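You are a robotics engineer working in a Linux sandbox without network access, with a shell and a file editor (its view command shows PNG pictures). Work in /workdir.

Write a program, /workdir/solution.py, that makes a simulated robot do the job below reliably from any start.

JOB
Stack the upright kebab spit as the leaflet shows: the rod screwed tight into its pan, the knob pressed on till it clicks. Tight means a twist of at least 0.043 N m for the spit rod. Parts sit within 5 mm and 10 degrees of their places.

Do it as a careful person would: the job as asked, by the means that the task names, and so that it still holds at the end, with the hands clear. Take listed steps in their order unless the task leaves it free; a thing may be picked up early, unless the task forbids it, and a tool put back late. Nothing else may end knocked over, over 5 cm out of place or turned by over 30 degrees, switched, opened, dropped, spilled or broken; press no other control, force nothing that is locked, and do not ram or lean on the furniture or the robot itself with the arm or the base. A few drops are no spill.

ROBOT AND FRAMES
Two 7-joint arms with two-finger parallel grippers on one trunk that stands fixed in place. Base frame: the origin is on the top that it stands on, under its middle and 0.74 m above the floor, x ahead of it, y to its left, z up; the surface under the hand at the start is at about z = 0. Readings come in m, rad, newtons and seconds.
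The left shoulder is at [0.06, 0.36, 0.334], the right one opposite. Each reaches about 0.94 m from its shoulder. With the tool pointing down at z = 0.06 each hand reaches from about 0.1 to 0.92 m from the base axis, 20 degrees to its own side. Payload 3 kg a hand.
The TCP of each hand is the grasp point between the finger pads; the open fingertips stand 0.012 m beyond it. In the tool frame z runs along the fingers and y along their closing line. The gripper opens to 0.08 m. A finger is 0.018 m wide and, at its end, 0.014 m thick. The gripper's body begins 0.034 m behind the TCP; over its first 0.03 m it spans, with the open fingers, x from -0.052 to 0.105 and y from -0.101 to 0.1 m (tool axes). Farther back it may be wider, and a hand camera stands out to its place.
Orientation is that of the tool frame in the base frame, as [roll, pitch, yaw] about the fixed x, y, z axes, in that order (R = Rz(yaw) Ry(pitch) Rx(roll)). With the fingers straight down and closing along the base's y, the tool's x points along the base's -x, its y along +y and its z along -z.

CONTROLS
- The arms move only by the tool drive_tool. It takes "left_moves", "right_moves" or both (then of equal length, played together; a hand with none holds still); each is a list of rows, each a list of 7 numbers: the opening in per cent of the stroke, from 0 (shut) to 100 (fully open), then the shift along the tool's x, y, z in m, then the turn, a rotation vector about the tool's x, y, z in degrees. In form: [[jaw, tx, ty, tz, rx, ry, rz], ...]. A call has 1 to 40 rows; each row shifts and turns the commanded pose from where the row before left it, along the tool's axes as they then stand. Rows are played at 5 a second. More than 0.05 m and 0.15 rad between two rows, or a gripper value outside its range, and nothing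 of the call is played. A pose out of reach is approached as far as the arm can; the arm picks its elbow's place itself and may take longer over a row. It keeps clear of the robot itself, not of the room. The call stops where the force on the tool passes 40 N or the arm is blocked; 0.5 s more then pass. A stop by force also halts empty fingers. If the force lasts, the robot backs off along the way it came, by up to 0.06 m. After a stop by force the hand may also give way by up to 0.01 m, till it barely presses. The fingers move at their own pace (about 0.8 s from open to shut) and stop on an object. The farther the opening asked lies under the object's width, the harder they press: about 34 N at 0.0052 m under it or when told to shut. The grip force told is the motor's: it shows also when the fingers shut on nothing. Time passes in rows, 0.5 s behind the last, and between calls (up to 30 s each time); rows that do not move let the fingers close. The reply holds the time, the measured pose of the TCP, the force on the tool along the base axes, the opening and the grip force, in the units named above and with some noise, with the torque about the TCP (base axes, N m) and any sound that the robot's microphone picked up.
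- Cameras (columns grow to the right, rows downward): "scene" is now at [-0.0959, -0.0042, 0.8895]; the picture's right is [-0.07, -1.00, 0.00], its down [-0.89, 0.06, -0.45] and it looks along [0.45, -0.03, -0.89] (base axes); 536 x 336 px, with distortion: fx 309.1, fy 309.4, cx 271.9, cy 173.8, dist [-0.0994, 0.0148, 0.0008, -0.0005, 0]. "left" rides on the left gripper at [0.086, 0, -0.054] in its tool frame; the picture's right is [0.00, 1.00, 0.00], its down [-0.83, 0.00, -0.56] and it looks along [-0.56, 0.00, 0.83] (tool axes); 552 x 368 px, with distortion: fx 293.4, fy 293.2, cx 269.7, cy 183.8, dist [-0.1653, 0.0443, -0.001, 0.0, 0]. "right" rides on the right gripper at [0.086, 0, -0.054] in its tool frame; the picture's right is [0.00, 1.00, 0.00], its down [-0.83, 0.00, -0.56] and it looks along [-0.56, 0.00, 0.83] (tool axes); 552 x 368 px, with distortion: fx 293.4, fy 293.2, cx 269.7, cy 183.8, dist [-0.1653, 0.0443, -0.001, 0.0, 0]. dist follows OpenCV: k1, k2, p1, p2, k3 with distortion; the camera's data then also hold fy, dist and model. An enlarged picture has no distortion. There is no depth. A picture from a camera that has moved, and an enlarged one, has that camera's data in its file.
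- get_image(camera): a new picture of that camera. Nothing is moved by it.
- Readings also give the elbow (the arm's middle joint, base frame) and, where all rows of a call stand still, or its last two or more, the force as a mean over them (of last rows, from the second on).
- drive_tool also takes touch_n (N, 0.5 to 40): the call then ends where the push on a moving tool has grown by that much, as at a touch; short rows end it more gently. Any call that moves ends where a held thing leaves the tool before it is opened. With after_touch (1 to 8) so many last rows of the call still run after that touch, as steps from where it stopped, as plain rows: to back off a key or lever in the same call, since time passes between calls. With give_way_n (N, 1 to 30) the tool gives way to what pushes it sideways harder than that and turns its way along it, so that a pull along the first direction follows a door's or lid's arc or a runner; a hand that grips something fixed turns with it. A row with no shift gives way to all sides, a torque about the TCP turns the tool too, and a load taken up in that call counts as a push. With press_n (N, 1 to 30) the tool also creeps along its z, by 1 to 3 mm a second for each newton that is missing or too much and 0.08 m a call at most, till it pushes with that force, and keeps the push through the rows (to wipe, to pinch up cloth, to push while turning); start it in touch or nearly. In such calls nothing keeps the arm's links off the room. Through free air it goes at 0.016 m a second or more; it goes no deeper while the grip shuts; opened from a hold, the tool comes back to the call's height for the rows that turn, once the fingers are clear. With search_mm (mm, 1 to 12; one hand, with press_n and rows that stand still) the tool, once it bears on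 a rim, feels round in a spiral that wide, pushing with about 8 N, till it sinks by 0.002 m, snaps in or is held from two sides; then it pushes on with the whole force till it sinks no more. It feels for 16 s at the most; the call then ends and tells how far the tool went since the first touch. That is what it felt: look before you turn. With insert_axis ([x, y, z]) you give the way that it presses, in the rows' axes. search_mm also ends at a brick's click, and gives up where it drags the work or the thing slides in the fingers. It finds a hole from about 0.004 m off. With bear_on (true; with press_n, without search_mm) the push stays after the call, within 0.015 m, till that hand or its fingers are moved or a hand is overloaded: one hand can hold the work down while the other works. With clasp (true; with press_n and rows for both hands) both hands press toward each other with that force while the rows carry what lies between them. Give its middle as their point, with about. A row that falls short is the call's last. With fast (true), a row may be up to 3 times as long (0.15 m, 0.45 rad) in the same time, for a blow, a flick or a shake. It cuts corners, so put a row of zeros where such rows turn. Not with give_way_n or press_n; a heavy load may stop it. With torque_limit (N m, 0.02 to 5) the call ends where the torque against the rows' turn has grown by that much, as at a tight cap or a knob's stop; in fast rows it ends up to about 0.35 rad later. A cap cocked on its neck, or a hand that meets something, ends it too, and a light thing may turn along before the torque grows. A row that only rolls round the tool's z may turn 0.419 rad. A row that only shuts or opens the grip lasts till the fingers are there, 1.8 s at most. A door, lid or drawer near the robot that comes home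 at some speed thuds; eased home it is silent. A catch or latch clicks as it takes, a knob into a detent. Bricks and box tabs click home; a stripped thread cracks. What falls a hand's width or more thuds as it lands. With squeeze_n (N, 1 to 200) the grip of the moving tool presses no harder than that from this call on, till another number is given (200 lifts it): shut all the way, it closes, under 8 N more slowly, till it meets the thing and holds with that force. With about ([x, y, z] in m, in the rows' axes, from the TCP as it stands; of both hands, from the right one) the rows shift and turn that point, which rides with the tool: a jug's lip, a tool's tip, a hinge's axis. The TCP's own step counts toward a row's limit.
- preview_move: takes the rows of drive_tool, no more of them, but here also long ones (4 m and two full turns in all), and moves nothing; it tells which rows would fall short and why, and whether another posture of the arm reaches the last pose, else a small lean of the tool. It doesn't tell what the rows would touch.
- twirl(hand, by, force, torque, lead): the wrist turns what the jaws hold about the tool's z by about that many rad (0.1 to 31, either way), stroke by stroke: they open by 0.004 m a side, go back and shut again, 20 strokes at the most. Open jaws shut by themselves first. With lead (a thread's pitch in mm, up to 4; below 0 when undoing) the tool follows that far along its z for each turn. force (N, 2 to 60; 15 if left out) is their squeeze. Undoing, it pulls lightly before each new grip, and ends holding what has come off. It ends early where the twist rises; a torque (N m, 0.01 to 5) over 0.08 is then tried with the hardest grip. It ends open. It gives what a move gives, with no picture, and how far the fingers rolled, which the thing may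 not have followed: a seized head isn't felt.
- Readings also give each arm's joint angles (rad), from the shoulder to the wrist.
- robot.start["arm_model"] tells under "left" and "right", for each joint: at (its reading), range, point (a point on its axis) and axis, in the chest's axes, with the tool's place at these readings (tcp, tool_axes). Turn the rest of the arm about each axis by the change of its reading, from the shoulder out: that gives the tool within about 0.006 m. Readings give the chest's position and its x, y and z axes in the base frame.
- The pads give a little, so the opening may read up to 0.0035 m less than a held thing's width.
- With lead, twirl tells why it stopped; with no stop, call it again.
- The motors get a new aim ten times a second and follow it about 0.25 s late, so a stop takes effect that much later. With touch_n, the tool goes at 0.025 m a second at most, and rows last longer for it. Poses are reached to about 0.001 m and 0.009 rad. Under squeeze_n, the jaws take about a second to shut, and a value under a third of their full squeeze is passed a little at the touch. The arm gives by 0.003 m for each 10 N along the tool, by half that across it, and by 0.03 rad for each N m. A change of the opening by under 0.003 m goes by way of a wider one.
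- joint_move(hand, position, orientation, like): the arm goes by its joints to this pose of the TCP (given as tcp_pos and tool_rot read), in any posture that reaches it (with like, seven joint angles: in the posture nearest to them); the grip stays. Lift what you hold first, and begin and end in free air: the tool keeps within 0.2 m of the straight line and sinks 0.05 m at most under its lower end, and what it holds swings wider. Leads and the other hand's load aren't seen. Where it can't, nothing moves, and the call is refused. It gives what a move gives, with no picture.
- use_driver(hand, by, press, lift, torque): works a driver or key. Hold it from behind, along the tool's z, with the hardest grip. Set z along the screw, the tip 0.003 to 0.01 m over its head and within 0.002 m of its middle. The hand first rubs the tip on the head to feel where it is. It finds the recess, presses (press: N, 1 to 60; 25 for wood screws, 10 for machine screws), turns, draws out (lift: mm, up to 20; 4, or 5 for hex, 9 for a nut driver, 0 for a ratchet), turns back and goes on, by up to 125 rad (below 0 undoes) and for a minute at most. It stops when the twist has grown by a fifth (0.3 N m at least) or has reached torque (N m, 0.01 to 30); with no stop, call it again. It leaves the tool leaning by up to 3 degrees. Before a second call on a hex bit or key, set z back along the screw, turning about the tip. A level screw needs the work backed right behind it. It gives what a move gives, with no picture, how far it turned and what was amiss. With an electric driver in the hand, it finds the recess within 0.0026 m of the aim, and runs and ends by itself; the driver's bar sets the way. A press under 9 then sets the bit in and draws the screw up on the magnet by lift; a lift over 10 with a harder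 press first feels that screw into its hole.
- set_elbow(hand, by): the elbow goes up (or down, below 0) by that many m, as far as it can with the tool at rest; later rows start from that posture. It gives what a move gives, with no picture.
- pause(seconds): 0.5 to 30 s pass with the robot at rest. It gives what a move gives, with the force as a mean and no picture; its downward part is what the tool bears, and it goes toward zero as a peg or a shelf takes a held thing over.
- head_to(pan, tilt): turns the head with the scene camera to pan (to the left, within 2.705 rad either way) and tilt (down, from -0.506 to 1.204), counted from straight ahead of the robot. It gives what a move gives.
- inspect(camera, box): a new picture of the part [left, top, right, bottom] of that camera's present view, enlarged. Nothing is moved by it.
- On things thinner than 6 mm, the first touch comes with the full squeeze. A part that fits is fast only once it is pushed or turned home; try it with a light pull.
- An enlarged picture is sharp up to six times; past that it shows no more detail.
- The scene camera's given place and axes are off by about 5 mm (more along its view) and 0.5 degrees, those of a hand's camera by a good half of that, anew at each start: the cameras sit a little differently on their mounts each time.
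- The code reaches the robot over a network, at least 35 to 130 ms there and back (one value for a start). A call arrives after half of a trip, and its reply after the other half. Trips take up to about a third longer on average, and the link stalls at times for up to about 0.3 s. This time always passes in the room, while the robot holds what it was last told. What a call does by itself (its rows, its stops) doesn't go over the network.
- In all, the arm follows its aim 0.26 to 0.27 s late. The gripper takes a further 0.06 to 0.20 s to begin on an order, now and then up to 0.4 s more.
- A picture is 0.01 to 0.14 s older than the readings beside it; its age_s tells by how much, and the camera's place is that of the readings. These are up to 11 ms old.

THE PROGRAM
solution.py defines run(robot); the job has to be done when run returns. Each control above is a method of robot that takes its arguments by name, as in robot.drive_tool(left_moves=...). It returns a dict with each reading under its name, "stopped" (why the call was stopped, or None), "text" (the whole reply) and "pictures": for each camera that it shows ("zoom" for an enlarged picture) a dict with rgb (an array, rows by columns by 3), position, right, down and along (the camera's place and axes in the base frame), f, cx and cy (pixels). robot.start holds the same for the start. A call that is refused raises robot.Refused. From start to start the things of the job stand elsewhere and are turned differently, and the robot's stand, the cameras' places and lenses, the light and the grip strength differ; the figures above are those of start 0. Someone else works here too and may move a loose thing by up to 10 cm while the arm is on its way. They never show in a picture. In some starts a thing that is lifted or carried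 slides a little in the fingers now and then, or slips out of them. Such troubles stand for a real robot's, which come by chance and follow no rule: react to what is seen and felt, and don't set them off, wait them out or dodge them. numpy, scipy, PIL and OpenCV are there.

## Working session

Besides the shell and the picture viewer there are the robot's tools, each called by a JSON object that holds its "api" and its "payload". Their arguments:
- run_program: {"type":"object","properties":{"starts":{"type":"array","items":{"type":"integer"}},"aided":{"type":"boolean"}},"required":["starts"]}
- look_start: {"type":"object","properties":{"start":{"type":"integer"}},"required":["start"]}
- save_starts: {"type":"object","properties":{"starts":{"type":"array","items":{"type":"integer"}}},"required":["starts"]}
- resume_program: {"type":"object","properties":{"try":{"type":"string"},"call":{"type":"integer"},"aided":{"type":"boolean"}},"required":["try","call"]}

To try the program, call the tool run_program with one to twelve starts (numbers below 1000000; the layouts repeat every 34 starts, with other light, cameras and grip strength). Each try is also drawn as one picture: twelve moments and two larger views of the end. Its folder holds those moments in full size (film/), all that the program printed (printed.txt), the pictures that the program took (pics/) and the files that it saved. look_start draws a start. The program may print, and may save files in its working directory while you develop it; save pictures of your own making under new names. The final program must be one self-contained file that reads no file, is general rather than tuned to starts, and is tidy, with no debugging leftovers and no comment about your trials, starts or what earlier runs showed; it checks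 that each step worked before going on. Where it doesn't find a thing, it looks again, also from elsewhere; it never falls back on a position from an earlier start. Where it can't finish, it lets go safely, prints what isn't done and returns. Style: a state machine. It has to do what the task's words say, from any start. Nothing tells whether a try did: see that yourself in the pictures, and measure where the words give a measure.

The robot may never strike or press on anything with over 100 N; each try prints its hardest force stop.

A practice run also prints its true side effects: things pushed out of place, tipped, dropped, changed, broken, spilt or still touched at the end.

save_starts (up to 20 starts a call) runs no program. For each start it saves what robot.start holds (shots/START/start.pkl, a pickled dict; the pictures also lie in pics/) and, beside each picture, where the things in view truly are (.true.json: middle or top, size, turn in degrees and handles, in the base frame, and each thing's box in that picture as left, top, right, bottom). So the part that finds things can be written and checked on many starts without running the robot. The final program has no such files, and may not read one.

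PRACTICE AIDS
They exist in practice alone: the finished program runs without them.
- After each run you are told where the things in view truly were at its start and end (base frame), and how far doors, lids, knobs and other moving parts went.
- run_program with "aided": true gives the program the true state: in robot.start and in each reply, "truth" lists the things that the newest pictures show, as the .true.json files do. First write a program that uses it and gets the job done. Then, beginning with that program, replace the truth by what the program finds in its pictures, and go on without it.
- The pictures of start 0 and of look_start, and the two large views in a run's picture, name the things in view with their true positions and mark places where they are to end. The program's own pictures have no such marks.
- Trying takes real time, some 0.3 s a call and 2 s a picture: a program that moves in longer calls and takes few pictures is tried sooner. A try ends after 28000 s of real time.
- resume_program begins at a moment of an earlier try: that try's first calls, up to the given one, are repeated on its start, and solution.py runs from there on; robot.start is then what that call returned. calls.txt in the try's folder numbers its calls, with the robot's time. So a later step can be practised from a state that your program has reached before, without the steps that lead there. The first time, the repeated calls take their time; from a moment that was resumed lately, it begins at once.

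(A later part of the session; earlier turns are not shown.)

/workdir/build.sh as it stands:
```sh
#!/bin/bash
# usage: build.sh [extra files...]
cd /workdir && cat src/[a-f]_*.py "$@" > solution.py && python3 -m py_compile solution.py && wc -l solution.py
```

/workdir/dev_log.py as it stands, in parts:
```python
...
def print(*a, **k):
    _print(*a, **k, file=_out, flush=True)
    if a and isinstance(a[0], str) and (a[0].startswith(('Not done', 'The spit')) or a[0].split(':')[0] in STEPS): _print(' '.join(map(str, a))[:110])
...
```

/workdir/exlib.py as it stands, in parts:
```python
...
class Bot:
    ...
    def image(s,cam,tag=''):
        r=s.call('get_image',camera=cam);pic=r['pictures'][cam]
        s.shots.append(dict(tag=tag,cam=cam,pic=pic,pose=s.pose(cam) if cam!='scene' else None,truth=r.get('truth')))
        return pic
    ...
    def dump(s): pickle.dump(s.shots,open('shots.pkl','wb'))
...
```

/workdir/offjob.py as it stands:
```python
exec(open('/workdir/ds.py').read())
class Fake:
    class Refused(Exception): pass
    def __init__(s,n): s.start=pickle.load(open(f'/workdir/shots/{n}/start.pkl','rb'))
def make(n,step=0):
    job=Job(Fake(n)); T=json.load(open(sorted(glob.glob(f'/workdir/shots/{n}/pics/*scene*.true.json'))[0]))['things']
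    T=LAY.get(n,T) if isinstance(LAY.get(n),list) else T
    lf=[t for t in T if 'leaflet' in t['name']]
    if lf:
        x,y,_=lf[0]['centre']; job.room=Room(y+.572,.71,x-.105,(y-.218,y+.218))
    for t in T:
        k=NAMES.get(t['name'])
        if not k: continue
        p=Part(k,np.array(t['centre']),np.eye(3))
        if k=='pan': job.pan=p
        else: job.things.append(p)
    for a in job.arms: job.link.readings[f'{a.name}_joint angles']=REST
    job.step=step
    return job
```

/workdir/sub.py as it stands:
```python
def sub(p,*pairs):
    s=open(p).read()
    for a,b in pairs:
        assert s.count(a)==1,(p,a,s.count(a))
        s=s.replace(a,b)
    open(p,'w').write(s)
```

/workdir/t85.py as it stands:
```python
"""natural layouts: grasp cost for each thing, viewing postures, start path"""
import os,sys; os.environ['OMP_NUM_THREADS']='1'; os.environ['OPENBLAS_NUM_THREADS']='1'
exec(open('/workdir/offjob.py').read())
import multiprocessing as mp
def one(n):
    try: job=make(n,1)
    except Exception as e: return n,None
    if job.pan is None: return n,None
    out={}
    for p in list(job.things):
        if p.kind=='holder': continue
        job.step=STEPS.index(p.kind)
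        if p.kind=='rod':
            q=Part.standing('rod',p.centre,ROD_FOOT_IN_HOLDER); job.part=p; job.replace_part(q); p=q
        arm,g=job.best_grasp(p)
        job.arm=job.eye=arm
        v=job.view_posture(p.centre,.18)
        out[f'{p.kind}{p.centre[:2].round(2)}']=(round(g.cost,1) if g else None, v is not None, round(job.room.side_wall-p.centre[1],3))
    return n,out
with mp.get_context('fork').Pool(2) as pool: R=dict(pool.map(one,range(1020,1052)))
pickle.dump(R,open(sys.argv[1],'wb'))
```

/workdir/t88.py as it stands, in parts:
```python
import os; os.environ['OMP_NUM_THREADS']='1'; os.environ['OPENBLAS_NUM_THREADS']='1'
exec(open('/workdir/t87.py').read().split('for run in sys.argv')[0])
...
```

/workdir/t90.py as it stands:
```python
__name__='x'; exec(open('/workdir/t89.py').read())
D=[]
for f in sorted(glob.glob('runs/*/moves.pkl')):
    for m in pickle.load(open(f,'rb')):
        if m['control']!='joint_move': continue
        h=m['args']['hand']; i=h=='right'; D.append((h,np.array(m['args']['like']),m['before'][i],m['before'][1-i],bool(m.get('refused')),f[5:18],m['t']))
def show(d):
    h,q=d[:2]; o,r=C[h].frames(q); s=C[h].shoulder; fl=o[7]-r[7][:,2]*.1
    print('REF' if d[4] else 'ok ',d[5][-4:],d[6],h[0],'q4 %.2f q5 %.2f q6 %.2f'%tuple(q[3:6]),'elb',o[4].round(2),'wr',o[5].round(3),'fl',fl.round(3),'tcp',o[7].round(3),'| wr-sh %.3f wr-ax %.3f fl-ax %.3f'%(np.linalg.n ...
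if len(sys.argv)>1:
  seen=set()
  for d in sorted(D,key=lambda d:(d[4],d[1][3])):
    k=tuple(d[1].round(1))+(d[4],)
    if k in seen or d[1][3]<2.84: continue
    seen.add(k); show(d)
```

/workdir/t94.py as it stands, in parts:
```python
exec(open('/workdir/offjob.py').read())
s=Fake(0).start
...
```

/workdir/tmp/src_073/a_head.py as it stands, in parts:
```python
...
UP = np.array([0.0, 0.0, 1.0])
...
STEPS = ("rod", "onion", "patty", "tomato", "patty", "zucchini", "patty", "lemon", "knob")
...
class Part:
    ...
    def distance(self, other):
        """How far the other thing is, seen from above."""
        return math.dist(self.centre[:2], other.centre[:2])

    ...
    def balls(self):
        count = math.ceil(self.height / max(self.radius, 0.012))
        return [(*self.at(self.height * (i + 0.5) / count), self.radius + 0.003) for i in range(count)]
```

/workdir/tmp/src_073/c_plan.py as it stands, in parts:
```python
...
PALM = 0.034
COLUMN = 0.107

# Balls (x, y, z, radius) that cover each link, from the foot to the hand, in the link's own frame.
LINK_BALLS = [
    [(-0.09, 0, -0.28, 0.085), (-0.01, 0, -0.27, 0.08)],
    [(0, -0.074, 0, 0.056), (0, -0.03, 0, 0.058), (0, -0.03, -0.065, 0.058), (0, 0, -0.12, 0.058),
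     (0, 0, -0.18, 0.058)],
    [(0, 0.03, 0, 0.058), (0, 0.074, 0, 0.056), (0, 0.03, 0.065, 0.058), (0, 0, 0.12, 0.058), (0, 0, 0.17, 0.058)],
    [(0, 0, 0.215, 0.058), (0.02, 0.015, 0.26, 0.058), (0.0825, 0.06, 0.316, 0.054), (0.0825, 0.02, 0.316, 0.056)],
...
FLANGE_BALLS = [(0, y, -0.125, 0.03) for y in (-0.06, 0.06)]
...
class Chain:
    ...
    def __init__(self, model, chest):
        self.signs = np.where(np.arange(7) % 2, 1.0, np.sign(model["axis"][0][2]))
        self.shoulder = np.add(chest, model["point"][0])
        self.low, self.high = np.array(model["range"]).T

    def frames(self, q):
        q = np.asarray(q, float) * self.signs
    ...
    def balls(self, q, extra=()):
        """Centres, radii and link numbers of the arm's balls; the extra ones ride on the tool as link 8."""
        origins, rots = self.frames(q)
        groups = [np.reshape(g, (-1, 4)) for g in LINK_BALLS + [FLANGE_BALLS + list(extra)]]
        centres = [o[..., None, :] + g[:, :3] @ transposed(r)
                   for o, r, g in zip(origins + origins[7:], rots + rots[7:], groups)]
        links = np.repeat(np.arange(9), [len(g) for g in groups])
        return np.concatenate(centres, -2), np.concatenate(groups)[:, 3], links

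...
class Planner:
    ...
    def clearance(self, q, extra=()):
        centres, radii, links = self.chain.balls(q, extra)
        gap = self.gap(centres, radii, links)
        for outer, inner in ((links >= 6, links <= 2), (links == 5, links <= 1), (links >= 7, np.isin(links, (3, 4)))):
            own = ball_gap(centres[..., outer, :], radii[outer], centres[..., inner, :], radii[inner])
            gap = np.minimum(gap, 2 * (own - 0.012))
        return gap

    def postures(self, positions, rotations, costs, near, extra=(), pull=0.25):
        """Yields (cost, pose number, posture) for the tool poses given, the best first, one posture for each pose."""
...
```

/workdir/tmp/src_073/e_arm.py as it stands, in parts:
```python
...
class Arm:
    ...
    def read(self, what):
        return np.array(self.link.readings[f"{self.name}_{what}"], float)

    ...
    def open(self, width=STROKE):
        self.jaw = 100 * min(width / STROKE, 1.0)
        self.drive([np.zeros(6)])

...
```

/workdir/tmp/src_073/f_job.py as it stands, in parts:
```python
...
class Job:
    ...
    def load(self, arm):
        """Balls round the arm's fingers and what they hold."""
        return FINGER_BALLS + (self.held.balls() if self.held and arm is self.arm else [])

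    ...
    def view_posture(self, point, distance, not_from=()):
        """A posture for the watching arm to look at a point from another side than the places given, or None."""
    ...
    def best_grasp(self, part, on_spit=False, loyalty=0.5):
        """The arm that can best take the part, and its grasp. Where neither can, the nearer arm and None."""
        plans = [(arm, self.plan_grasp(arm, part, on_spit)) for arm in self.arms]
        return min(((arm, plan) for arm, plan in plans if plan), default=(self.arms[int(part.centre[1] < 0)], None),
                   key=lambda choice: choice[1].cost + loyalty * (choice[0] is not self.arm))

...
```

```bash
cd /workdir && python3 - <<'EOF'
from sub import sub
sub('src/c_plan.py',
("# Balls (x, y, z, radius) that cover each link, from the foot to the hand, in the link's own frame.\n",
 "# Balls (x, y, z, radius) that cover each link of the right arm, from the foot to the hand, in the link's own frame.\n# The left arm is its mirror image.\n"),
("""        self.low, self.high = np.array(model["range"]).T
""","""        self.low, self.high = np.array(model["range"]).T
        self.link_balls = [np.multiply(balls, (1, self.signs[0], 1, 1)) for balls in LINK_BALLS]
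"""),
("for g in LINK_BALLS + [FLANGE_BALLS + list(extra)]]","for g in self.link_balls + [FLANGE_BALLS + list(extra)]]"))
EOF
./build.sh; head -5 ds.py; python3 t91.py; ls runs/*/moves.pkl
```

```text
1726 solution.py
import pickle,glob,sys,json,time
for f in sorted(glob.glob('/workdir/src/[a-f]_*.py')): exec(compile(open(f).read(),f,'exec'))
from mont import mont
np.set_printoptions(precision=4,suppress=True,linewidth=180)
NAMES = {'spit drip pan': 'pan', 'onion slice': 'onion', 'kefta patty': 'patty', 'tomato slice': 'tomato', 'zucchini slice': 'zucchini','lemon slice': 'lemon', 'spit rod': 'rod', 'spit knob': 'knob', 'rod holder': 'holder'}
561 45 37
[(6, 0.143, '5-axis-0.03'), (7, 0.095, '5-3'), (8, 0.143, '5-axis0'), (10, 0.076, '5-2'), (11, 0.14, '5-axis0.05'), (13, 0.212, '5-0'), (14, 0.003, '5-1'), (15, 0.339, '4-0')]
5-axis-0.03 ref [0.103 0.103 0.103 0.103 0.11  0.112 0.116 0.116 0.116 0.116 0.117 0.117 0.126 0.126 0.126 0.126 0.13  0.13  0.13  0.13  0.131 0.134 0.135 0.135 0.135 0.137 0.143 0.143 0.143
 0.143 0.143 0.143 0.143 0.143 0.143 0.199 0.357]
ok [0.129 0.131 0.14  0.141 0.143 0.149 0.155 0.156 0.156 0.158 0.167 0.168 0.175 0.176 0.182 0.191 0.196 0.199 0.199 0.199 0.199 0.2   0.2   0.202 0.202 0.205 0.206 0.207 0.208
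 0.211 0.212 0.212 0.213 0.213 0.213 0.215 0.215 0.216 0.216 0.219]
other ref [-0.    -0.    -0.     0.002  0.002  0.003  0.003  0.003] ok [0.005 0.008 0.009 0.023 0.024 0.024 0.027 0.028 0.029 0.03  0.034 0.034 0.036 0.036 0.037]
oaxis ref [0.058 0.058 0.058 0.066 0.066 0.066 0.066 0.066] ok [0.074 0.078 0.079 0.087 0.112 0.114 0.115 0.12  0.122 0.123 0.123 0.125 0.125 0.129 0.13 ]
runs/076_start2001/moves.pkl
runs/076_start2067/moves.pkl
runs/076_start2068/moves.pkl
runs/076_start2069/moves.pkl
```

```bash
cd /workdir && sed -n 275,430p src/f_job.py
```

```text
        rotations = frames @ turn("y", -leans)
        aside = 0.028 * frames[..., 2] if part.fallen_rod else 0.62 * part.radius * frames[..., 0]
        positions = part.at(PINCH[part.kind]) + shares[:, None] * aside - PAD * rotations[..., 2]
        if part.kind == "knob" and not part.fallen:
            positions += 0.01 * (leans > math.radians(20))[:, None] * UP
        across = np.outer((-1, 1), part.radius + np.array([0.005, 0.013, 0.022]))
        tips = positions[:, None] + np.stack(grid((-0.009, 0, 0.009), across, FINGERTIP), -1) @ transposed(rotations)
        lack = np.maximum(self.ground(part, tips) + 0.002 - tips[..., 2], 0).max(1)
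        positions += UP * np.minimum(lack, 0.008 if part.fallen_rod else 0.0028)[:, None]
        costs = 5 * np.abs(leans) + 7 * np.minimum(shares ** 2, 1) + 500 * lack + np.resize(self.variety(), len(yaws))
        if part.fallen_rod:
            costs[(np.abs(rotations[:, 2, 1]) > 0.1) | (lack > 0.018)] = np.inf
        return positions, rotations, costs, list(zip(leans, shares))

    def plan_grasp(self, arm, part, on_spit=False):
        """The best grasp that this arm can also deliver; else one that can take the part elsewhere; or None."""
        positions, rotations, costs, grips = self.grasp_poses(part, on_spit)
        planner = self.planner(arm, without=part, spit=not on_spit, other_rests=True)
        deliveries, makeshift = {}, None
        for cost, k, q in planner.postures(positions, rotations, costs, arm.posture, pull=0.1):
            if grips[k] not in deliveries:
                deliveries[grips[k]] = self.plan_delivery(arm, part.into(positions[k], rotations[k]))
            delivery = deliveries[grips[k]]
            if not delivery and (makeshift or on_spit or part.standing_rod):
                continue
            for way in (UP,) if part.kind == "rod" or on_spit else (-rotations[k, :, 2], UP):
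                above = planner.follow(q, way * HOVER)
                if above is not None and delivery:
                    return Grasp(part, positions[k], rotations[k], above, cost + delivery[0])
                if above is not None:
                    makeshift = Grasp(part, positions[k], rotations[k], above, cost + DETOUR)
        return makeshift

    def best_grasp(self, part, on_spit=False, loyalty=0.5):
        """The arm that can best take the part, and its grasp. Where neither can, the nearer arm and None."""
        plans = [(arm, self.plan_grasp(arm, part, on_spit)) for arm in self.arms]
        return min(((arm, plan) for arm, plan in plans if plan), default=(self.arms[int(part.centre[1] < 0)], None),
                   key=lambda choice: choice[1].cost + loyalty * (choice[0] is not self.arm))

    def plan_laying(self):
        """The pose that lays the held thing on bare table so that a hand can best deliver it from there, or None."""
        places, bare = self.table.bare_places()
        numbers, yaws = grid(np.argsort(-bare)[:60], YAWS[::3])
        rotations = turn("z", yaws) @ self.last_grasp.rotation
        as_taken = self.held.out_of(self.last_grasp.position, self.last_grasp.rotation)
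        positions = places[numbers] + UP * (as_taken.post()[3] - as_taken.centre[2]) - rotations @ self.held.centre
        costs = 30 * (1 - bare[numbers]) + 10 * np.linalg.norm(places[numbers] - self.pan.centre, axis=1)
        costs += self.random.uniform(0, 3, len(costs))
        planner, plans = self.planner(self.arm), []
        options = planner.postures(positions + UP * HOVER, rotations, costs, self.arm.posture, pull=0.1)
        for cost, k, q in itertools.islice(options, 10):
            lying = self.held.out_of(positions[k], rotations[k])
            _, grasp = self.best_grasp(lying)
            if grasp and grasp.cost < DETOUR and planner.follow(q, -UP * HOVER) is not None:
                plans.append(Grasp(lying, positions[k], rotations[k], q, cost + grasp.cost))
        return min(plans, key=lambda plan: plan.cost, default=None)

    def plan_push(self, arm, heading):
        """The pose from which this arm's fingertips can push the part that way, with the part as pushed; or None."""
        part, way = self.part, turn("z", heading)[:, 0]
        behind = part.centre - way * (0.022 + max(part.radius, abs(way @ part.axis) * part.height / 2))
        behind[2] = self.ground(part, behind[None])[0]
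        if behind[2] > part.centre[2]:
            return None
        yaws, leans = grid(YAWS, np.radians(LEANS))
        rotations = pointing_down(yaws, leans)
        positions = behind + np.outer(0.002 + 0.009 * np.abs(np.sin(leans)), UP) - FINGERTIP * rotations[..., 2]
        pushed = Part(part.kind, part.centre + way * PUSH, part.frame)
        costs = 5 * np.abs(leans) + 50 * pushed.distance(self.pan) + self.random.uniform(0, self.troubles)
        planner = self.planner(arm, without=part, other_rests=True)
        for cost, k, q in planner.postures(positions, rotations, costs, arm.posture, pull=0.1):
            above = planner.follow(q, -rotations[k, :, 2] * HOVER)
            if above is not None and planner.follow(q, way * PUSH) is not None:
                _, grasp = self.best_grasp(pushed)
                return Grasp(pushed, positions[k], rotations[k], above, cost + (grasp.cost if grasp else 2 * DETOUR))
        return None

    # ---- handling

    def hover(self, plan):
        self.travel(self.arm, plan.above)
        self.arm.open(2 * plan.part.radius + PLAY)
        self.way_out = self.arm.pose[0]

    def close_on(self, plan, part):
        """Comes down on the part, which may lie a little aside of the plan's, and grips it.

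        Beside a fallen rod the fingertips feel for the ground.
        """
        deeper, step = (0.007, 0.001) if part.fallen_rod else (0, 0.002)
        position = plan.position + part.centre - plan.part.centre
        self.way_out = self.way_out + part.centre - plan.part.centre
        touched = (self.arm.move(position + 0.012 * unit(self.way_out - position), plan.rotation, touch_n=4)
                   or self.arm.move(position - deeper * UP, plan.rotation, step, touch_n=3))
        if np.linalg.norm(self.arm.pose[0] - position) > (0.007 if touched else 0.004) + deeper:
            raise Retry("the fingers do not get down to it")
        if touched:
            self.arm.shift(UP * 0.001)
        self.arm.shut(SQUEEZE[part.kind])
        if not self.arm.holds(part):
            self.rejected += [] if part.fallen else [part]
            raise Retry("the fingers did not close on it")
        self.held = part.into(*self.arm.pose)
        self.held.centre[1] = 0

    def hover_on_spit(self, part):
        """Brings a hand straight above a thing on the pan's axis. Returns the grasp and the thing, placed anew."""
        self.views = []
        arm, plan = self.best_grasp(part, on_spit=True, loyalty=2)
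        if plan is None:
            raise Retry("neither hand can reach it on the spit")
        self.take_over(arm)
        self.hover(plan)
        before = self.pan.centre
        self.measure_pan()
        return plan, part.moved(np.append(self.pan.centre - before, np.zeros(3)))

    @property
    def foot_height(self):
        return self.held.out_of(*self.arm.pose).at(0)[2]

    def lower_to(self, height, aside=(0, 0), **options):
        """Brings the held thing upright over the pan's middle with its foot at that height. Tells if it was stopped."""
        rotation = self.arm.pose[1]
        if angle_between(rotation @ self.held.axis, UP) > math.radians(1):
            rotation = swing(rotation @ self.held.axis, UP) @ rotation
        across = rotation[:2, 1] @ [[0, -1], [1, 0]], rotation[:2, 1]
        foot = np.append(self.pan.centre[:2] + np.dot(aside, across), height)
        stopped = self.arm.move(foot - rotation @ self.held.at(0), rotation, **options)
        if not self.arm.holds(self.held):
            raise Retry("it slipped from the fingers")
        return stopped

    def sink_to(self, height, aside):
        """Lowers the held thing gently, going on after a mere graze. Tells if it was held up."""
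        before = np.inf
        while self.lower_to(height, aside, step=0.002, touch_n=3):
            if self.foot_height > before - 0.0005:
                return True
            before = self.foot_height
        return False

    def feel_in(self, heights, deep_enough):
        """Lowers the held thing by those heights. Where it catches, tries a little to each side; returns which."""
        wide = 1
        for nudge in NUDGES:
            self.lower_to(heights[0], wide * nudge, touch_n=5)
            for height in heights[1:]:
                if self.sink_to(height, wide * nudge):
                    break
            caught = self.foot_height
            if caught < deep_enough:
                return wide * nudge
            if not nudge.any() and self.kind in SLICES and caught > SPIT_TOP - 0.005:
                wide = 2.5
            heights = [caught + 0.004] + [height for height in heights if height < caught]
```

```bash
cd /workdir && cat > t96.py <<'EOF'
import sys; sys.argv=sys.argv[:1]; exec(open('/workdir/t90.py').read())
U={}
for d in D:
    if d[1][3]>2.2: k=(d[0],)+tuple(d[1].round(2)); U[k]=(d[0],d[1],d[4] and U.get(k,(0,0,True))[2])
U=list(U.values()); y=np.array([u[2] for u in U]); print(len(U),y.sum())
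B=[C[u[0]].balls(u[1]) for u in U]; l=B[0][2]; r=B[0][1]
P=np.array([b[0]-C[u[0]].shoulder for b,u in zip(B,U)])
for top in (-.15,-.1,-.06,-.03,0):
    X=np.hypot(np.hypot(P[...,0],P[...,1]),np.maximum(P[...,2]-top,0))-r
    for name,x in [(f'ball{i}',X[:,i]) for i in np.flatnonzero(l==5)]+[('min',X[:,l==5].min(1))]:
        e=min((int(((x<=t)!=y).sum()),round(float(t),3)) for t in x[y]); print(top,name,e,'max ref',np.sort(x[y])[-3:].round(3),'min ok',np.sort(x[~y])[:4].round(3))
EOF
python3 t96.py; python3 t89.py 076_start2067 076_start2069 076_start2068 076_start2001 | grep -A1 BLOCKED | cut -c1-260
```

```text
328 14
-0.15 ball21 (4, 0.29) max ref [0.285 0.289 0.29 ] min ok [0.261 0.279 0.284 0.289]
-0.15 ball22 (0, 0.239) max ref [0.237 0.237 0.239] min ok [0.239 0.242 0.243 0.244]
-0.15 ball23 (3, 0.198) max ref [0.202 0.212 0.213] min ok [0.198 0.206 0.207 0.212]
-0.15 ball24 (5, 0.204) max ref [0.209 0.211 0.212] min ok [0.197 0.199 0.206 0.206]
-0.15 ball25 (4, 0.178) max ref [0.183 0.19  0.195] min ok [0.175 0.181 0.183 0.189]
-0.15 min (4, 0.178) max ref [0.183 0.19  0.195] min ok [0.175 0.181 0.183 0.189]
-0.1 ball21 (4, 0.249) max ref [0.244 0.248 0.249] min ok [0.224 0.237 0.241 0.248]
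-0.1 ball22 (0, 0.199) max ref [0.199 0.199 0.199] min ok [0.2   0.2   0.201 0.202]
-0.1 ball23 (3, 0.168) max ref [0.168 0.172 0.174] min ok [0.168 0.17  0.174 0.176]
-0.1 ball24 (4, 0.183) max ref [0.184 0.193 0.195] min ok [0.182 0.183 0.185 0.186]
-0.1 ball25 (2, 0.153) max ref [0.153 0.159 0.165] min ok [0.155 0.158 0.161 0.166]
-0.1 min (2, 0.153) max ref [0.153 0.159 0.165] min ok [0.155 0.158 0.161 0.166]
-0.06 ball21 (4, 0.218) max ref [0.213 0.218 0.218] min ok [0.199 0.205 0.208 0.215]
-0.06 ball22 (4, 0.168) max ref [0.172 0.175 0.175] min ok [0.169 0.169 0.172 0.175]
-0.06 ball23 (3, 0.147) max ref [0.147 0.152 0.152] min ok [0.144 0.147 0.149 0.157]
-0.06 ball24 (4, 0.168) max ref [0.177 0.186 0.188] min ok [0.169 0.169 0.18  0.182]
-0.06 ball25 (2, 0.146) max ref [0.146 0.146 0.146] min ok [0.14  0.144 0.152 0.16 ]
-0.06 min (2, 0.146) max ref [0.144 0.146 0.146] min ok [0.14  0.144 0.149 0.157]
-0.03 ball21 (4, 0.197) max ref [0.192 0.197 0.197] min ok [0.182 0.183 0.185 0.192]
-0.03 ball22 (5, 0.155) max ref [0.155 0.16  0.16 ] min ok [0.147 0.147 0.151 0.158]
-0.03 ball23 (4, 0.137) max ref [0.137 0.145 0.145] min ok [0.129 0.131 0.14  0.141]
-0.03 ball24 (4, 0.176) max ref [0.176 0.184 0.186] min ok [0.162 0.164 0.177 0.177]
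-0.03 ball25 (2, 0.146) max ref [0.143 0.145 0.146] min ok [0.135 0.136 0.151 0.152]
-0.03 min (4, 0.137) max ref [0.137 0.143 0.143] min ok [0.129 0.131 0.14  0.141]
0 ball21 (6, 0.174) max ref [0.174 0.178 0.178] min ok [0.163 0.164 0.169 0.171]
0 ball22 (6, 0.141) max ref [0.141 0.149 0.149] min ok [0.128 0.129 0.134 0.137]
0 ball23 (6, 0.133) max ref [0.133 0.143 0.143] min ok [0.118 0.118 0.124 0.128]
0 ball24 (6, 0.16) max ref [0.176 0.184 0.186] min ok [0.16  0.163 0.17  0.17 ]
0 ball25 (3, 0.146) max ref [0.143 0.145 0.146] min ok [0.132 0.133 0.14  0.147]
0 min (6, 0.133) max ref [0.133 0.143 0.143] min ok [0.118 0.118 0.124 0.128]
530.1 grasp left drive_tool BLOCKED from [-0.264  0.229  0.99   2.955 -0.597 -0.061 -0.284] [0.233 0.068 0.078] own4=18(7-5) own5=21(5-2) col=40(5) 
      at [-0.267  0.23   0.991  2.955 -0.6   -0.061 -0.286] [0.233 0.069 0.078] own4=18(7-5) own5=21(5-2) col=40(5) [0.7, 0.4, 0.3]
--
557.4 grasp left drive_tool BLOCKED from [-0.307  0.225  1.038  2.951 -0.593 -0.037 -0.281] [0.235 0.068 0.08 ] own4=18(7-5) own5=22(5-2) col=42(5) 
      at [-0.304  0.229  1.035  2.951 -0.597 -0.042 -0.288] [0.234 0.067 0.08 ] own4=18(7-5) own5=21(5-2) col=42(5) [-0.1, -0.1, 0.4]
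--
524.3 grasp left drive_tool BLOCKED from [-0.272  0.222  1.     2.95  -0.613 -0.052 -0.267] [0.235 0.067 0.08 ] own4=18(7-5) own5=21(5-2) col=41(5) 
      at [-0.271  0.223  1.004  2.951 -0.616 -0.052 -0.269] [0.233 0.067 0.08 ] own4=18(7-5) own5=20(5-2) col=40(5) [0.5, -0.7, -0.2]
```

```bash
cd /workdir && time python3 t85.py tmp/mirror.pkl && python3 - <<'EOF'
import pickle
a=pickle.load(open('/workdir/tmp/sill_after.pkl','rb')); b=pickle.load(open('/workdir/tmp/mirror.pkl','rb'))
for n in a:
    for k in a[n] or {}:
        x,y=a[n][k],b[n][k]
        if x[0] is None or y[0] is None or abs(x[0]-y[0])>1 or x[1]!=y[1]: print(n,k,x,y)
EOF
```

```text
1023 zucchini[ 0.27 -0.35] (np.float64(2.1), True, np.float64(0.913)) (np.float64(3.2), True, np.float64(0.913))
1025 onion[ 0.03 -0.22] (np.float64(6.2), True, np.float64(0.825)) (np.float64(7.3), True, np.float64(0.825))
1040 onion[ 0.29 -0.4 ] (np.float64(2.7), True, np.float64(0.934)) (np.float64(3.9), True, np.float64(0.934))
1041 onion[ 0.2  -0.39] (np.float64(6.4), True, np.float64(0.924)) (np.float64(8.2), True, np.float64(0.924))
1042 tomato[ 0.07 -0.15] (np.float64(1.6), True, np.float64(0.672)) (np.float64(3.0), True, np.float64(0.672))
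1043 lemon[ 0.25 -0.4 ] (np.float64(2.9), True, np.float64(0.949)) (np.float64(4.7), True, np.float64(0.949))
1048 onion[ 0.25 -0.4 ] (np.float64(3.1), True, np.float64(0.94)) (np.float64(4.7), True, np.float64(0.94))
1050 zucchini[ 0.06 -0.14] (np.float64(1.9), True, np.float64(0.718)) (np.float64(3.7), True, np.float64(0.718))
real	1m56.355s
user	3m27.090s
sys	0m18.886s
```

```bash
cd /workdir && cat >> t96.py <<'EOF'
print()
BL=[('left',np.array(q)) for q in ([-0.267,0.23,0.991,2.955,-0.6,-0.061,-0.286],[-0.304,0.229,1.035,2.951,-0.597,-0.042,-0.288],[-0.271,0.223,1.004,2.951,-0.616,-0.052,-0.269])]
OK=[]
for f in sorted(glob.glob('runs/*/moves.pkl')):
    for m in pickle.load(open(f,'rb')):
        if m['control']=='drive_tool' and 'blocked' not in (m.get('stopped') or '') and 'after' in m:
            h='left' if 'left_moves' in m['args'] else 'right'; OK.append((h,m['after'][h=='right']))
PB=np.array([C[h].balls(q)[0]-C[h].shoulder for h,q in BL]); PO=np.array([C[h].balls(q)[0]-C[h].shoulder for h,q in OK])
for name,sel in (('mean',np.flatnonzero(l==5)),('22',[22]),('22-23',[22,23])):
  for top in (-.2,-.15,-.12,-.1,-.08,-.05):
    f=lambda P: np.linalg.norm(P[:,sel].mean(1)-[0,0,top],axis=1); x=f(P)
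    e=min((int(((x<=t)!=y).sum()),round(float(t),3)) for t in x[y]); print(top,name,e,'max ref',np.sort(x[y])[-3:].round(3),'min ok',np.sort(x[~y])[:4].round(3),'blocked',f(PB).round(3),'drive ok',np.sort(f(PO))[:5].round(3))
EOF
python3 t96.py | tail -19
```

```text
-0.2 mean (1, 0.303) max ref [0.297 0.303 0.303] min ok [0.3   0.303 0.303 0.304] blocked [0.283 0.286 0.284] drive ok [0.283 0.284 0.286 0.288 0.298]
-0.15 mean (0, 0.262) max ref [0.26  0.261 0.262] min ok [0.263 0.264 0.265 0.27 ] blocked [0.249 0.252 0.25 ] drive ok [0.249 0.25  0.251 0.252 0.254]
-0.12 mean (1, 0.24) max ref [0.239 0.24  0.241] min ok [0.24  0.242 0.245 0.251] blocked [0.231 0.234 0.232] drive ok [0.229 0.229 0.23  0.231 0.232]
-0.1 mean (2, 0.225) max ref [0.225 0.229 0.229] min ok [0.226 0.228 0.234 0.24 ] blocked [0.221 0.223 0.222] drive ok [0.214 0.214 0.216 0.218 0.218]
-0.08 mean (2, 0.212) max ref [0.212 0.218 0.219] min ok [0.213 0.214 0.223 0.229] blocked [0.212 0.214 0.213] drive ok [0.199 0.199 0.201 0.203 0.206]
-0.05 mean (2, 0.206) max ref [0.2   0.206 0.206] min ok [0.196 0.196 0.211 0.211] blocked [0.202 0.204 0.202] drive ok [0.178 0.178 0.181 0.183 0.185]
-0.2 22 (1, 0.323) max ref [0.319 0.321 0.323] min ok [0.321 0.325 0.327 0.327] blocked [0.317 0.319 0.318] drive ok [0.315 0.317 0.318 0.32  0.323]
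-0.15 22 (0, 0.279) max ref [0.277 0.277 0.279] min ok [0.279 0.282 0.283 0.284] blocked [0.278 0.28  0.278] drive ok [0.272 0.277 0.277 0.278 0.278]
-0.12 22 (0, 0.254) max ref [0.253 0.253 0.254] min ok [0.256 0.256 0.257 0.258] blocked [0.256 0.258 0.257] drive ok [0.248 0.249 0.249 0.251 0.252]
-0.1 22 (0, 0.239) max ref [0.239 0.239 0.239] min ok [0.24  0.24  0.241 0.242] blocked [0.243 0.245 0.243] drive ok [0.232 0.232 0.233 0.233 0.235]
-0.08 22 (2, 0.226) max ref [0.225 0.226 0.226] min ok [0.224 0.224 0.227 0.228] blocked [0.23  0.232 0.231] drive ok [0.214 0.214 0.216 0.218 0.218]
-0.05 22 (4, 0.21) max ref [0.206 0.21  0.21 ] min ok [0.201 0.201 0.205 0.209] blocked [0.214 0.215 0.214] drive ok [0.189 0.189 0.191 0.192 0.192]
-0.2 22-23 (3, 0.296) max ref [0.298 0.307 0.308] min ok [0.297 0.302 0.306 0.308] blocked [0.295 0.298 0.296] drive ok [0.291 0.296 0.296 0.298 0.304]
-0.15 22-23 (2, 0.256) max ref [0.256 0.264 0.264] min ok [0.258 0.263 0.264 0.266] blocked [0.259 0.261 0.259] drive ok [0.25  0.258 0.258 0.259 0.259]
-0.12 22-23 (2, 0.234) max ref [0.234 0.238 0.239] min ok [0.236 0.239 0.242 0.243] blocked [0.239 0.241 0.239] drive ok [0.227 0.232 0.232 0.233 0.235]
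-0.1 22-23 (1, 0.222) max ref [0.222 0.222 0.223] min ok [0.223 0.223 0.226 0.23 ] blocked [0.227 0.229 0.227] drive ok [0.213 0.215 0.215 0.216 0.219]
-0.08 22-23 (2, 0.208) max ref [0.208 0.211 0.211] min ok [0.208 0.21  0.211 0.218] blocked [0.216 0.218 0.216] drive ok [0.198 0.198 0.2   0.2   0.202]
-0.05 22-23 (3, 0.197) max ref [0.192 0.197 0.197] min ok [0.188 0.189 0.195 0.199] blocked [0.203 0.204 0.203] drive ok [0.174 0.174 0.176 0.179 0.179]
```

```bash
cd /workdir && python3 - <<'EOF'
from sub import sub
sub('src/c_plan.py',
("COLUMN = 0.107\n","COLUMN = 0.107\nFOLDED = 0.26   # the robot keeps the middle of a forearm's slim part this far from the middle of its own column\n"),
("""            gap = np.minimum(gap, 2 * (own - 0.012))
        return gap
""","""            gap = np.minimum(gap, 2 * (own - 0.012))
        forearm = centres[..., links == 5, :].mean(-2) - (self.chain.shoulder - 0.15 * UP)
        return np.minimum(gap, 2 * (np.linalg.norm(forearm, axis=-1) - FOLDED))
"""))
EOF
./build.sh; cat > cmp85.py <<'EOF'
import pickle,sys
a=pickle.load(open(sys.argv[1],'rb')); b=pickle.load(open(sys.argv[2],'rb'))
for n in a:
    for k in a[n] or {}:
        x,y=a[n][k],b[n][k]
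        if x[0] is None or y[0] is None or abs(x[0]-y[0])>1 or x[1]!=y[1]: print(n,n%34,k,x[0],x[1],'->',y[0],y[1])
EOF
time python3 t85.py tmp/guard.pkl && python3 cmp85.py tmp/mirror.pkl tmp/guard.pkl; nproc
```

```text
1728 solution.py
2
real	1m46.189s
user	3m7.038s
sys	0m16.676s
```

```bash
cd /workdir && cat > t97.py <<'EOF'
"""displaced things near the arms' columns: is there a grasp? usage: t97.py SRC out"""
import os,sys; os.environ['OMP_NUM_THREADS']='1'; os.environ['OPENBLAS_NUM_THREADS']='1'
exec(open('/workdir/offjob.py').read())
for f in sorted(glob.glob(sys.argv[1]+'/[a-f]_*.py')): exec(compile(open(f).read(),f,'exec'))
import multiprocessing as mp
def one(n):
    try: job=make(n,1)
    except Exception as e: return n,None
    if job.pan is None: return n,None
    out={}; rng=np.random.default_rng(n)
    for p in list(job.things):
        if p.kind in('holder','rod'): continue
        home=p.centre.copy()
        if min(math.dist(home[:2],(.06,s*.36)) for s in (1,-1))>.3: continue
        job.step=STEPS.index(p.kind)
        for _ in range(4):
            a,d=rng.uniform(0,6.28),rng.uniform(.04,.1); p.centre=home+[d*math.cos(a),d*math.sin(a),0]
            col=min(math.dist(p.centre[:2],(.06,s*.36)) for s in (1,-1))
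            if col<.12 or col>.27 or np.hypot(*p.centre[:2])<.1 or p.distance(job.pan)<.125 or any(p.distance(t)<.07 for t in job.things if t is not p) or job.room.side_wall-p.centre[1]<.05: continue
            arm,g=job.best_grasp(p); job.arm=job.eye=arm; v=job.view_posture(p.centre,.18)
            out[f'{p.kind}{p.centre[:2].round(2)} col={col:.2f}']=(round(g.cost,1) if g else None, v is not None)
        p.centre=home
    return n,out
with mp.get_context('fork').Pool(2) as pool: R=dict(pool.map(one,range(1020,1052)))
pickle.dump(R,open(sys.argv[2],'wb')); print(sum(len(r or {}) for r in R.values()))
EOF
time python3 t97.py tmp/src_073 tmp/d_old.pkl; python3 t97.py src tmp/d_new.pkl; sed -i 's/abs(x\[0\]-y\[0\])>1 /abs(x[0]-y[0])>2.5 /' cmp85.py; python3 cmp85.py tmp/d_old.pkl tmp/d_new.pkl
```

```text
229
229
1022 2 zucchini[ 0.03 -0.16] col=0.20 2.1 True -> 5.1 True
1024 4 zucchini[ 0.11 -0.24] col=0.13 None True -> None True
1026 6 patty[0.17 0.31] col=0.12 None True -> None True
1028 8 patty[0.22 0.5 ] col=0.22 None False -> None False
1035 15 zucchini[ 0.14 -0.26] col=0.13 None True -> None True
1035 15 zucchini[ 0.15 -0.27] col=0.13 None True -> None True
1037 17 lemon[ 0.13 -0.26] col=0.12 None True -> None True
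1040 20 patty[0.16 0.29] col=0.12 None True -> None True
1042 22 tomato[ 0.04 -0.1 ] col=0.26 3.0 True -> 5.9 True
1042 22 tomato[-0.   -0.16] col=0.21 2.2 True -> 6.6 True
1045 25 onion[ 0.18 -0.39] col=0.13 None True -> None True
1046 26 onion[ 0.15 -0.27] col=0.12 None True -> None True
1049 29 patty[0.16 0.29] col=0.12 None True -> None True
1051 31 lemon[ 0.18 -0.4 ] col=0.12 None True -> None True
real	1m35.250s
user	2m36.038s
sys	0m14.784s
```

```bash
cd /workdir && ./build.sh dev_log.py
```

```text
1812 solution.py
```

{"api": "run_program", "payload": {"starts": [2067,2069,2068,2001,2070,2062], "aided": true}}

```text
start 2067: the program ran to its end; ended at 777 s after 371 calls; force stops 0; side effects: none; picture: runs/077_start2067/film.png
truly, at the start (base frame, m): spit drip pan middle [0.173, 0.169, 0.01], turned 136.0 degrees; onion slice middle [0.466, -0.176, 0.012], turned 29.0 degrees; tomato slice middle [0.157, -0.005, 0.006], turned 69.0 degrees; kefta patty middle [0.548, 0.458, 0.009], turned -91.0 degrees; zucchini slice middle [0.177, -0.148, 0.007], turned 174.0 degrees; kefta patty middle [0.396, 0.38, 0.017], turned -29.0 degrees; lemon slice middle [0.406, -0.007, 0.014], turned 56.0 degrees; spit rod middle [0.365, 0.512, 0.075], turned -92.0 degrees; spit knob middle [0.431, 0.063, 0.015], turned -16.0 degrees; leaflet middle [0.623, 0.147, 0.133], turned -91.0 degrees; vegetable board middle [0.355, -0.105, 0.004], turned -90.0 degrees; rod holder middle [0.365, 0.512, 0.02], turned -92.0 degrees; meat board middle [0.37, 0.38, 0.004], turned -90.0 degrees; lamb kebab middle [0.335, -0.288, 0.017], turned -2.0 degrees; skewer rest middle [0.545, -0.37, 0.031], turned -90.0 degrees; skewer rest middle [0.505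, -0.37, 0.031], turned -90.0 degrees
truly, at the end (base frame, m): spit drip pan middle [0.173, 0.168, 0.01], turned 136.0 degrees; onion slice middle [0.173, 0.167, 0.027], turned -5.0 degrees; kefta patty middle [0.173, 0.167, 0.104], turned 164.0 degrees; tomato slice middle [0.174, 0.168, 0.058], turned 69.0 degrees; kefta patty middle [0.174, 0.169, 0.073], turned 179.0 degrees; zucchini slice middle [0.172, 0.169, 0.088], turned -157.0 degrees; kefta patty middle [0.173, 0.167, 0.043], turned -9.0 degrees; lemon slice middle [0.173, 0.169, 0.119], turned 91.0 degrees; spit rod middle [0.173, 0.168, 0.078], turned 22.0 degrees; spit knob middle [0.173, 0.168, 0.145], turned 54.0 degrees; second left window handle middle [0.779, -0.264, 0.637], turned to 0.0 degrees (shut 0.0, open 90.0)
truly, parts that move: second left window sash turns from 0 (shut) to 80 (open) degrees: 0 at the start, 0 to 0 on the way, 0 at the end; second left window handle turns from 0 (shut) to 90 (open) degrees: 0 at the start, 0 to 0 on the way, 0 at the end
The spit is stacked.

start 2069: the program ran to its end; ended at 669 s after 322 calls; force stops 0; side effects: none; picture: runs/077_start2069/film.png
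truly, at the start (base frame, m): spit drip pan middle [0.345, -0.051, 0.01], turned -95.0 degrees; onion slice middle [0.309, -0.337, 0.015], turned 174.0 degrees; kefta patty middle [0.117, 0.011, 0.009], turned -5.0 degrees; tomato slice middle [0.295, -0.225, 0.014], turned -103.0 degrees; kefta patty middle [0.166, 0.215, 0.009], turned -136.0 degrees; zucchini slice middle [0.159, -0.163, 0.007], turned -136.0 degrees; kefta patty middle [0.509, 0.315, 0.009], turned -74.0 degrees; lemon slice middle [0.397, -0.403, 0.006], turned -114.0 degrees; spit rod middle [0.382, 0.324, 0.075], turned -104.0 degrees; spit knob middle [0.359, 0.081, 0.015], turned -154.0 degrees; leaflet middle [0.619, -0.04, 0.133], turned -90.0 degrees; rod holder middle [0.382, 0.324, 0.02], turned -104.0 degrees; meat board middle [0.37, 0.18, 0.004], turned -90.0 degrees; vegetable board middle [0.34, -0.27, 0.004], turned -90.0 degrees
truly, at the end (base frame, m): spit drip pan middle [0.344, -0.052, 0.01], turned -95.0 degrees; onion slice middle [0.345, -0.052, 0.027], turned -137.0 degrees; kefta patty middle [0.343, -0.051, 0.104], turned 15.0 degrees; tomato slice middle [0.344, -0.053, 0.058], turned -94.0 degrees; kefta patty middle [0.343, -0.052, 0.073], turned -156.0 degrees; zucchini slice middle [0.343, -0.052, 0.088], turned -96.0 degrees; kefta patty middle [0.344, -0.052, 0.043], turned -130.0 degrees; lemon slice middle [0.345, -0.052, 0.119], turned -45.0 degrees; spit rod middle [0.344, -0.052, 0.078], turned -134.0 degrees; spit knob middle [0.344, -0.052, 0.145], turned -164.0 degrees; window sash middle [0.217, 0.653, 0.775], turned to 0.0 degrees (shut 0.0, open 80.0); second left window handle middle [0.779, -0.465, 0.637], turned to 0.0 degrees (shut 0.0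, open 90.0); second left window sash middle [0.853, -0.211, 0.775], turned to 0.0 degrees (shut 0.0, open 80.0)
truly, parts that move: window sash turns from 0 (shut) to 80 (open) degrees: 0 at the start, 0 to 0 on the way, 0 at the end; second left window sash turns from 0 (shut) to 80 (open) degrees: 0 at the start, 0 to 0 on the way, 0 at the end; second left window handle turns from 0 (shut) to 90 (open) degrees: 0 at the start, 0 to 0 on the way, 0 at the end
The spit is stacked.

start 2068: the program ran to its end; ended at 692 s after 344 calls; force stops 0; side effects: none; picture: runs/077_start2068/film.png
truly, at the start (base frame, m): spit drip pan middle [0.382, -0.018, 0.01], turned -110.0 degrees; onion slice middle [0.247, -0.404, 0.007], turned -104.0 degrees; kefta patty middle [0.506, 0.282, 0.009], turned 5.0 degrees; tomato slice middle [0.169, -0.049, 0.006], turned -137.0 degrees; kefta patty middle [0.239, 0.305, 0.009], turned 137.0 degrees; zucchini slice middle [0.167, -0.182, 0.007], turned -54.0 degrees; kefta patty middle [0.323, 0.42, 0.009], turned 32.0 degrees; lemon slice middle [0.3, -0.273, 0.014], turned 80.0 degrees; spit rod middle [0.397, 0.288, 0.075], turned -82.0 degrees; spit knob middle [0.483, -0.22, 0.015], turned -80.0 degrees; leaflet middle [0.628, -0.036, 0.133], turned -90.0 degrees; meat board middle [0.37, 0.18, 0.004], turned -90.0 degrees; rod holder middle [0.397, 0.288, 0.02], turned -82.0 degrees
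truly, at the end (base frame, m): spit drip pan middle [0.382, -0.018, 0.01], turned -110.0 degrees; onion slice middle [0.382, -0.018, 0.027], turned -164.0 degrees; kefta patty middle [0.382, -0.017, 0.073], turned -25.0 degrees; tomato slice middle [0.382, -0.019, 0.058], turned -87.0 degrees; kefta patty middle [0.381, -0.018, 0.104], turned -143.0 degrees; zucchini slice middle [0.382, -0.018, 0.088], turned -34.0 degrees; kefta patty middle [0.382, -0.018, 0.043], turned -178.0 degrees; lemon slice middle [0.381, -0.017, 0.119], turned 120.0 degrees; spit rod middle [0.382, -0.018, 0.078], turned -114.0 degrees; spit knob middle [0.382, -0.018, 0.145], turned -128.0 degrees; window sash middle [0.217, 0.653, 0.775], turned to 0.0 degrees (shut 0.0, open 80.0); second left window handle middle [0.779, -0.464, 0.637], turned to 0.0 degrees (shut 0.0, open 90.0); second left window sash middle [0.853, -0.211, 0.775], turned to 0.0 degrees (shut 0.0, open 80.0)
truly, parts that move: window sash turns from 0 (shut) to 80 (open) degrees: 0 at the start, 0 to 0 on the way, 0 at the end; second left window sash turns from 0 (shut) to 80 (open) degrees: 0 at the start, 0 to 0 on the way, 0 at the end; second left window handle turns from 0 (shut) to 90 (open) degrees: 0 at the start, 0 to 0 on the way, 0 at the end
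knob: it is not where it seemed to be
The spit is stacked.

start 2001: the program ran to its end; ended at 660 s after 321 calls; force stops 0; side effects: none; picture: runs/077_start2001/film.png
truly, at the start (base frame, m): spit drip pan middle [0.345, -0.051, 0.01], turned -95.0 degrees; onion slice middle [0.309, -0.337, 0.015], turned 174.0 degrees; kefta patty middle [0.117, 0.011, 0.009], turned -5.0 degrees; tomato slice middle [0.295, -0.225, 0.014], turned -103.0 degrees; kefta patty middle [0.166, 0.215, 0.009], turned -136.0 degrees; zucchini slice middle [0.16, -0.162, 0.007], turned -136.0 degrees; kefta patty middle [0.509, 0.315, 0.009], turned -74.0 degrees; lemon slice middle [0.397, -0.403, 0.006], turned -114.0 degrees; spit rod middle [0.382, 0.324, 0.075], turned -104.0 degrees; spit knob middle [0.359, 0.081, 0.015], turned -154.0 degrees; leaflet middle [0.619, -0.04, 0.133], turned -90.0 degrees; rod holder middle [0.382, 0.324, 0.02], turned -104.0 degrees; meat board middle [0.37, 0.18, 0.004], turned -90.0 degrees; vegetable board middle [0.34, -0.27, 0.004], turned -90.0 degrees
truly, at the end (base frame, m): spit drip pan middle [0.343, -0.052, 0.01], turned -95.0 degrees; onion slice middle [0.343, -0.051, 0.027], turned -155.0 degrees; kefta patty middle [0.343, -0.052, 0.104], turned 14.0 degrees; tomato slice middle [0.343, -0.052, 0.058], turned -94.0 degrees; kefta patty middle [0.345, -0.052, 0.043], turned 175.0 degrees; zucchini slice middle [0.343, -0.053, 0.088], turned -106.0 degrees; kefta patty middle [0.344, -0.053, 0.073], turned -133.0 degrees; lemon slice middle [0.343, -0.052, 0.119], turned -44.0 degrees; spit rod middle [0.343, -0.052, 0.078], turned -153.0 degrees; spit knob middle [0.343, -0.052, 0.145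], turned -164.0 degrees; window sash middle [0.217, 0.653, 0.775], turned to 0.0 degrees (shut 0.0, open 80.0); second left window handle middle [0.779, -0.464, 0.637], turned to 0.0 degrees (shut 0.0, open 90.0); second left window sash middle [0.853, -0.211, 0.775], turned to 0.0 degrees (shut 0.0, open 80.0)
truly, parts that move: window sash turns from 0 (shut) to 80 (open) degrees: 0 at the start, 0 to 0 on the way, 0 at the end; second left window sash turns from 0 (shut) to 80 (open) degrees: 0 at the start, 0 to 0 on the way, 0 at the end; second left window handle turns from 0 (shut) to 90 (open) degrees: 0 at the start, 0 to 0 on the way, 0 at the end
The spit is stacked.

start 2070: the program ran to its end; ended at 710 s after 348 calls; force stops 0; side effects: none; picture: runs/077_start2070/film.png
truly, at the start (base frame, m): spit drip pan middle [0.297, -0.008, 0.01], turned -85.0 degrees; onion slice middle [0.289, -0.199, 0.015], turned -75.0 degrees; kefta patty middle [0.099, 0.156, 0.014], turned -63.0 degrees; tomato slice middle [0.148, -0.128, 0.006], turned 83.0 degrees; kefta patty middle [0.228, 0.329, 0.009], turned 29.0 degrees; zucchini slice middle [0.06, -0.136, 0.007], turned 156.0 degrees; kefta patty middle [0.527, 0.309, 0.009], turned -156.0 degrees; lemon slice middle [0.414, -0.218, 0.011], turned -175.0 degrees; spit rod middle [0.357, 0.335, 0.075], turned -91.0 degrees; spit knob middle [0.119, -0.008, 0.015], turned 134.0 degrees; leaflet middle [0.569, 0.01, 0.133], turned -89.0 degrees; rod holder middle [0.357, 0.335, 0.02], turned -91.0 degrees; meat board middle [0.223, 0.201, 0.004], turned -102.0 degrees
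truly, at the end (base frame, m): spit drip pan middle [0.296, -0.006, 0.01], turned -85.0 degrees; onion slice middle [0.297, -0.006, 0.027], turned -64.0 degrees; kefta patty middle [0.297, -0.007, 0.073], turned 164.0 degrees; tomato slice middle [0.296, -0.006, 0.058], turned 126.0 degrees; kefta patty middle [0.296, -0.006, 0.104], turned 59.0 degrees; zucchini slice middle [0.296, -0.006, 0.088], turned -158.0 degrees; kefta patty middle [0.296, -0.006, 0.043], turned 96.0 degrees; lemon slice middle [0.296, -0.005, 0.119], turned -80.0 degrees; spit rod middle [0.296, -0.006, 0.078], turned -86.0 degrees; spit knob middle [0.296, -0.006, 0.145], turned 134.0 degrees; second left window handle middle [0.729, -0.414, 0.637], turned to 0.0 degrees (shut 0.0, open 90.0); second left window sash middle [0.803, -0.161, 0.775], turned to 0.0 degrees (shut 0.0, open 80.0)
truly, parts that move: second left window sash turns from 0 (shut) to 80 (open) degrees: 0 at the start, 0 to 0 on the way, 0 at the end; second left window handle turns from 0 (shut) to 90 (open) degrees: 0 at the start, 0 to 0 on the way, 0 at the end
The spit is stacked.

start 2062: the program ran to its end; ended at 646 s after 335 calls; force stops 0; side effects: none; picture: runs/077_start2062/film.png
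truly, at the start (base frame, m): spit drip pan middle [0.367, -0.064, 0.01], turned -89.0 degrees; onion slice middle [0.543, -0.341, 0.007], turned -150.0 degrees; kefta patty middle [0.429, 0.322, 0.009], turned -28.0 degrees; tomato slice middle [0.074, -0.146, 0.006], turned -159.0 degrees; kefta patty middle [0.183, -0.037, 0.009], turned 54.0 degrees; zucchini slice middle [0.397, -0.357, 0.015], turned -57.0 degrees; kefta patty middle [0.236, 0.081, 0.009], turned -25.0 degrees; lemon slice middle [0.305, -0.217, 0.014], turned 14.0 degrees; spit rod middle [0.326, 0.34, 0.075], turned -69.0 degrees; spit knob middle [0.499, -0.013, 0.015], turned 91.0 degrees; leaflet middle [0.627, -0.046, 0.133], turned -90.0 degrees; rod holder middle [0.326, 0.339, 0.02], turned -69.0 degrees; meat board middle [0.37, 0.18, 0.004], turned -90.0 degrees
truly, at the end (base frame, m): spit drip pan middle [0.367, -0.065, 0.01], turned -89.0 degrees; onion slice middle [0.367, -0.066, 0.027], turned -120.0 degrees; kefta patty middle [0.366, -0.065, 0.073], turned -57.0 degrees; tomato slice middle [0.366, -0.064, 0.058], turned -89.0 degrees; kefta patty middle [0.366, -0.064, 0.104], turned 93.0 degrees; zucchini slice middle [0.367, -0.065, 0.088], turned -57.0 degrees; kefta patty middle [0.366, -0.065, 0.043], turned -45.0 degrees; lemon slice middle [0.367, -0.066, 0.119], turned 44.0 degrees; spit knob middle [0.367, -0.065, 0.145], turned 81.0 degrees; window sash middle [0.217, 0.653, 0.775], turned to 0.0 degrees (shut 0.0, open 80.0); second left window handle middle [0.779, -0.465, 0.637], turned to 0.0 degrees (shut 0.0, open 90.0); second left window sash middle [0.853, -0.211, 0.775], turned to 0.0 degrees (shut 0.0, open 80.0)
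truly, parts that move: window sash turns from 0 (shut) to 80 (open) degrees: 0 at the start, 0 to 0 on the way, 0 at the end; second left window sash turns from 0 (shut) to 80 (open) degrees: 0 at the start, 0 to 0 on the way, 0 at the end; second left window handle turns from 0 (shut) to 90 (open) degrees: 0 at the start, 0 to 0 on the way, 0 at the end
The spit is stacked.
```

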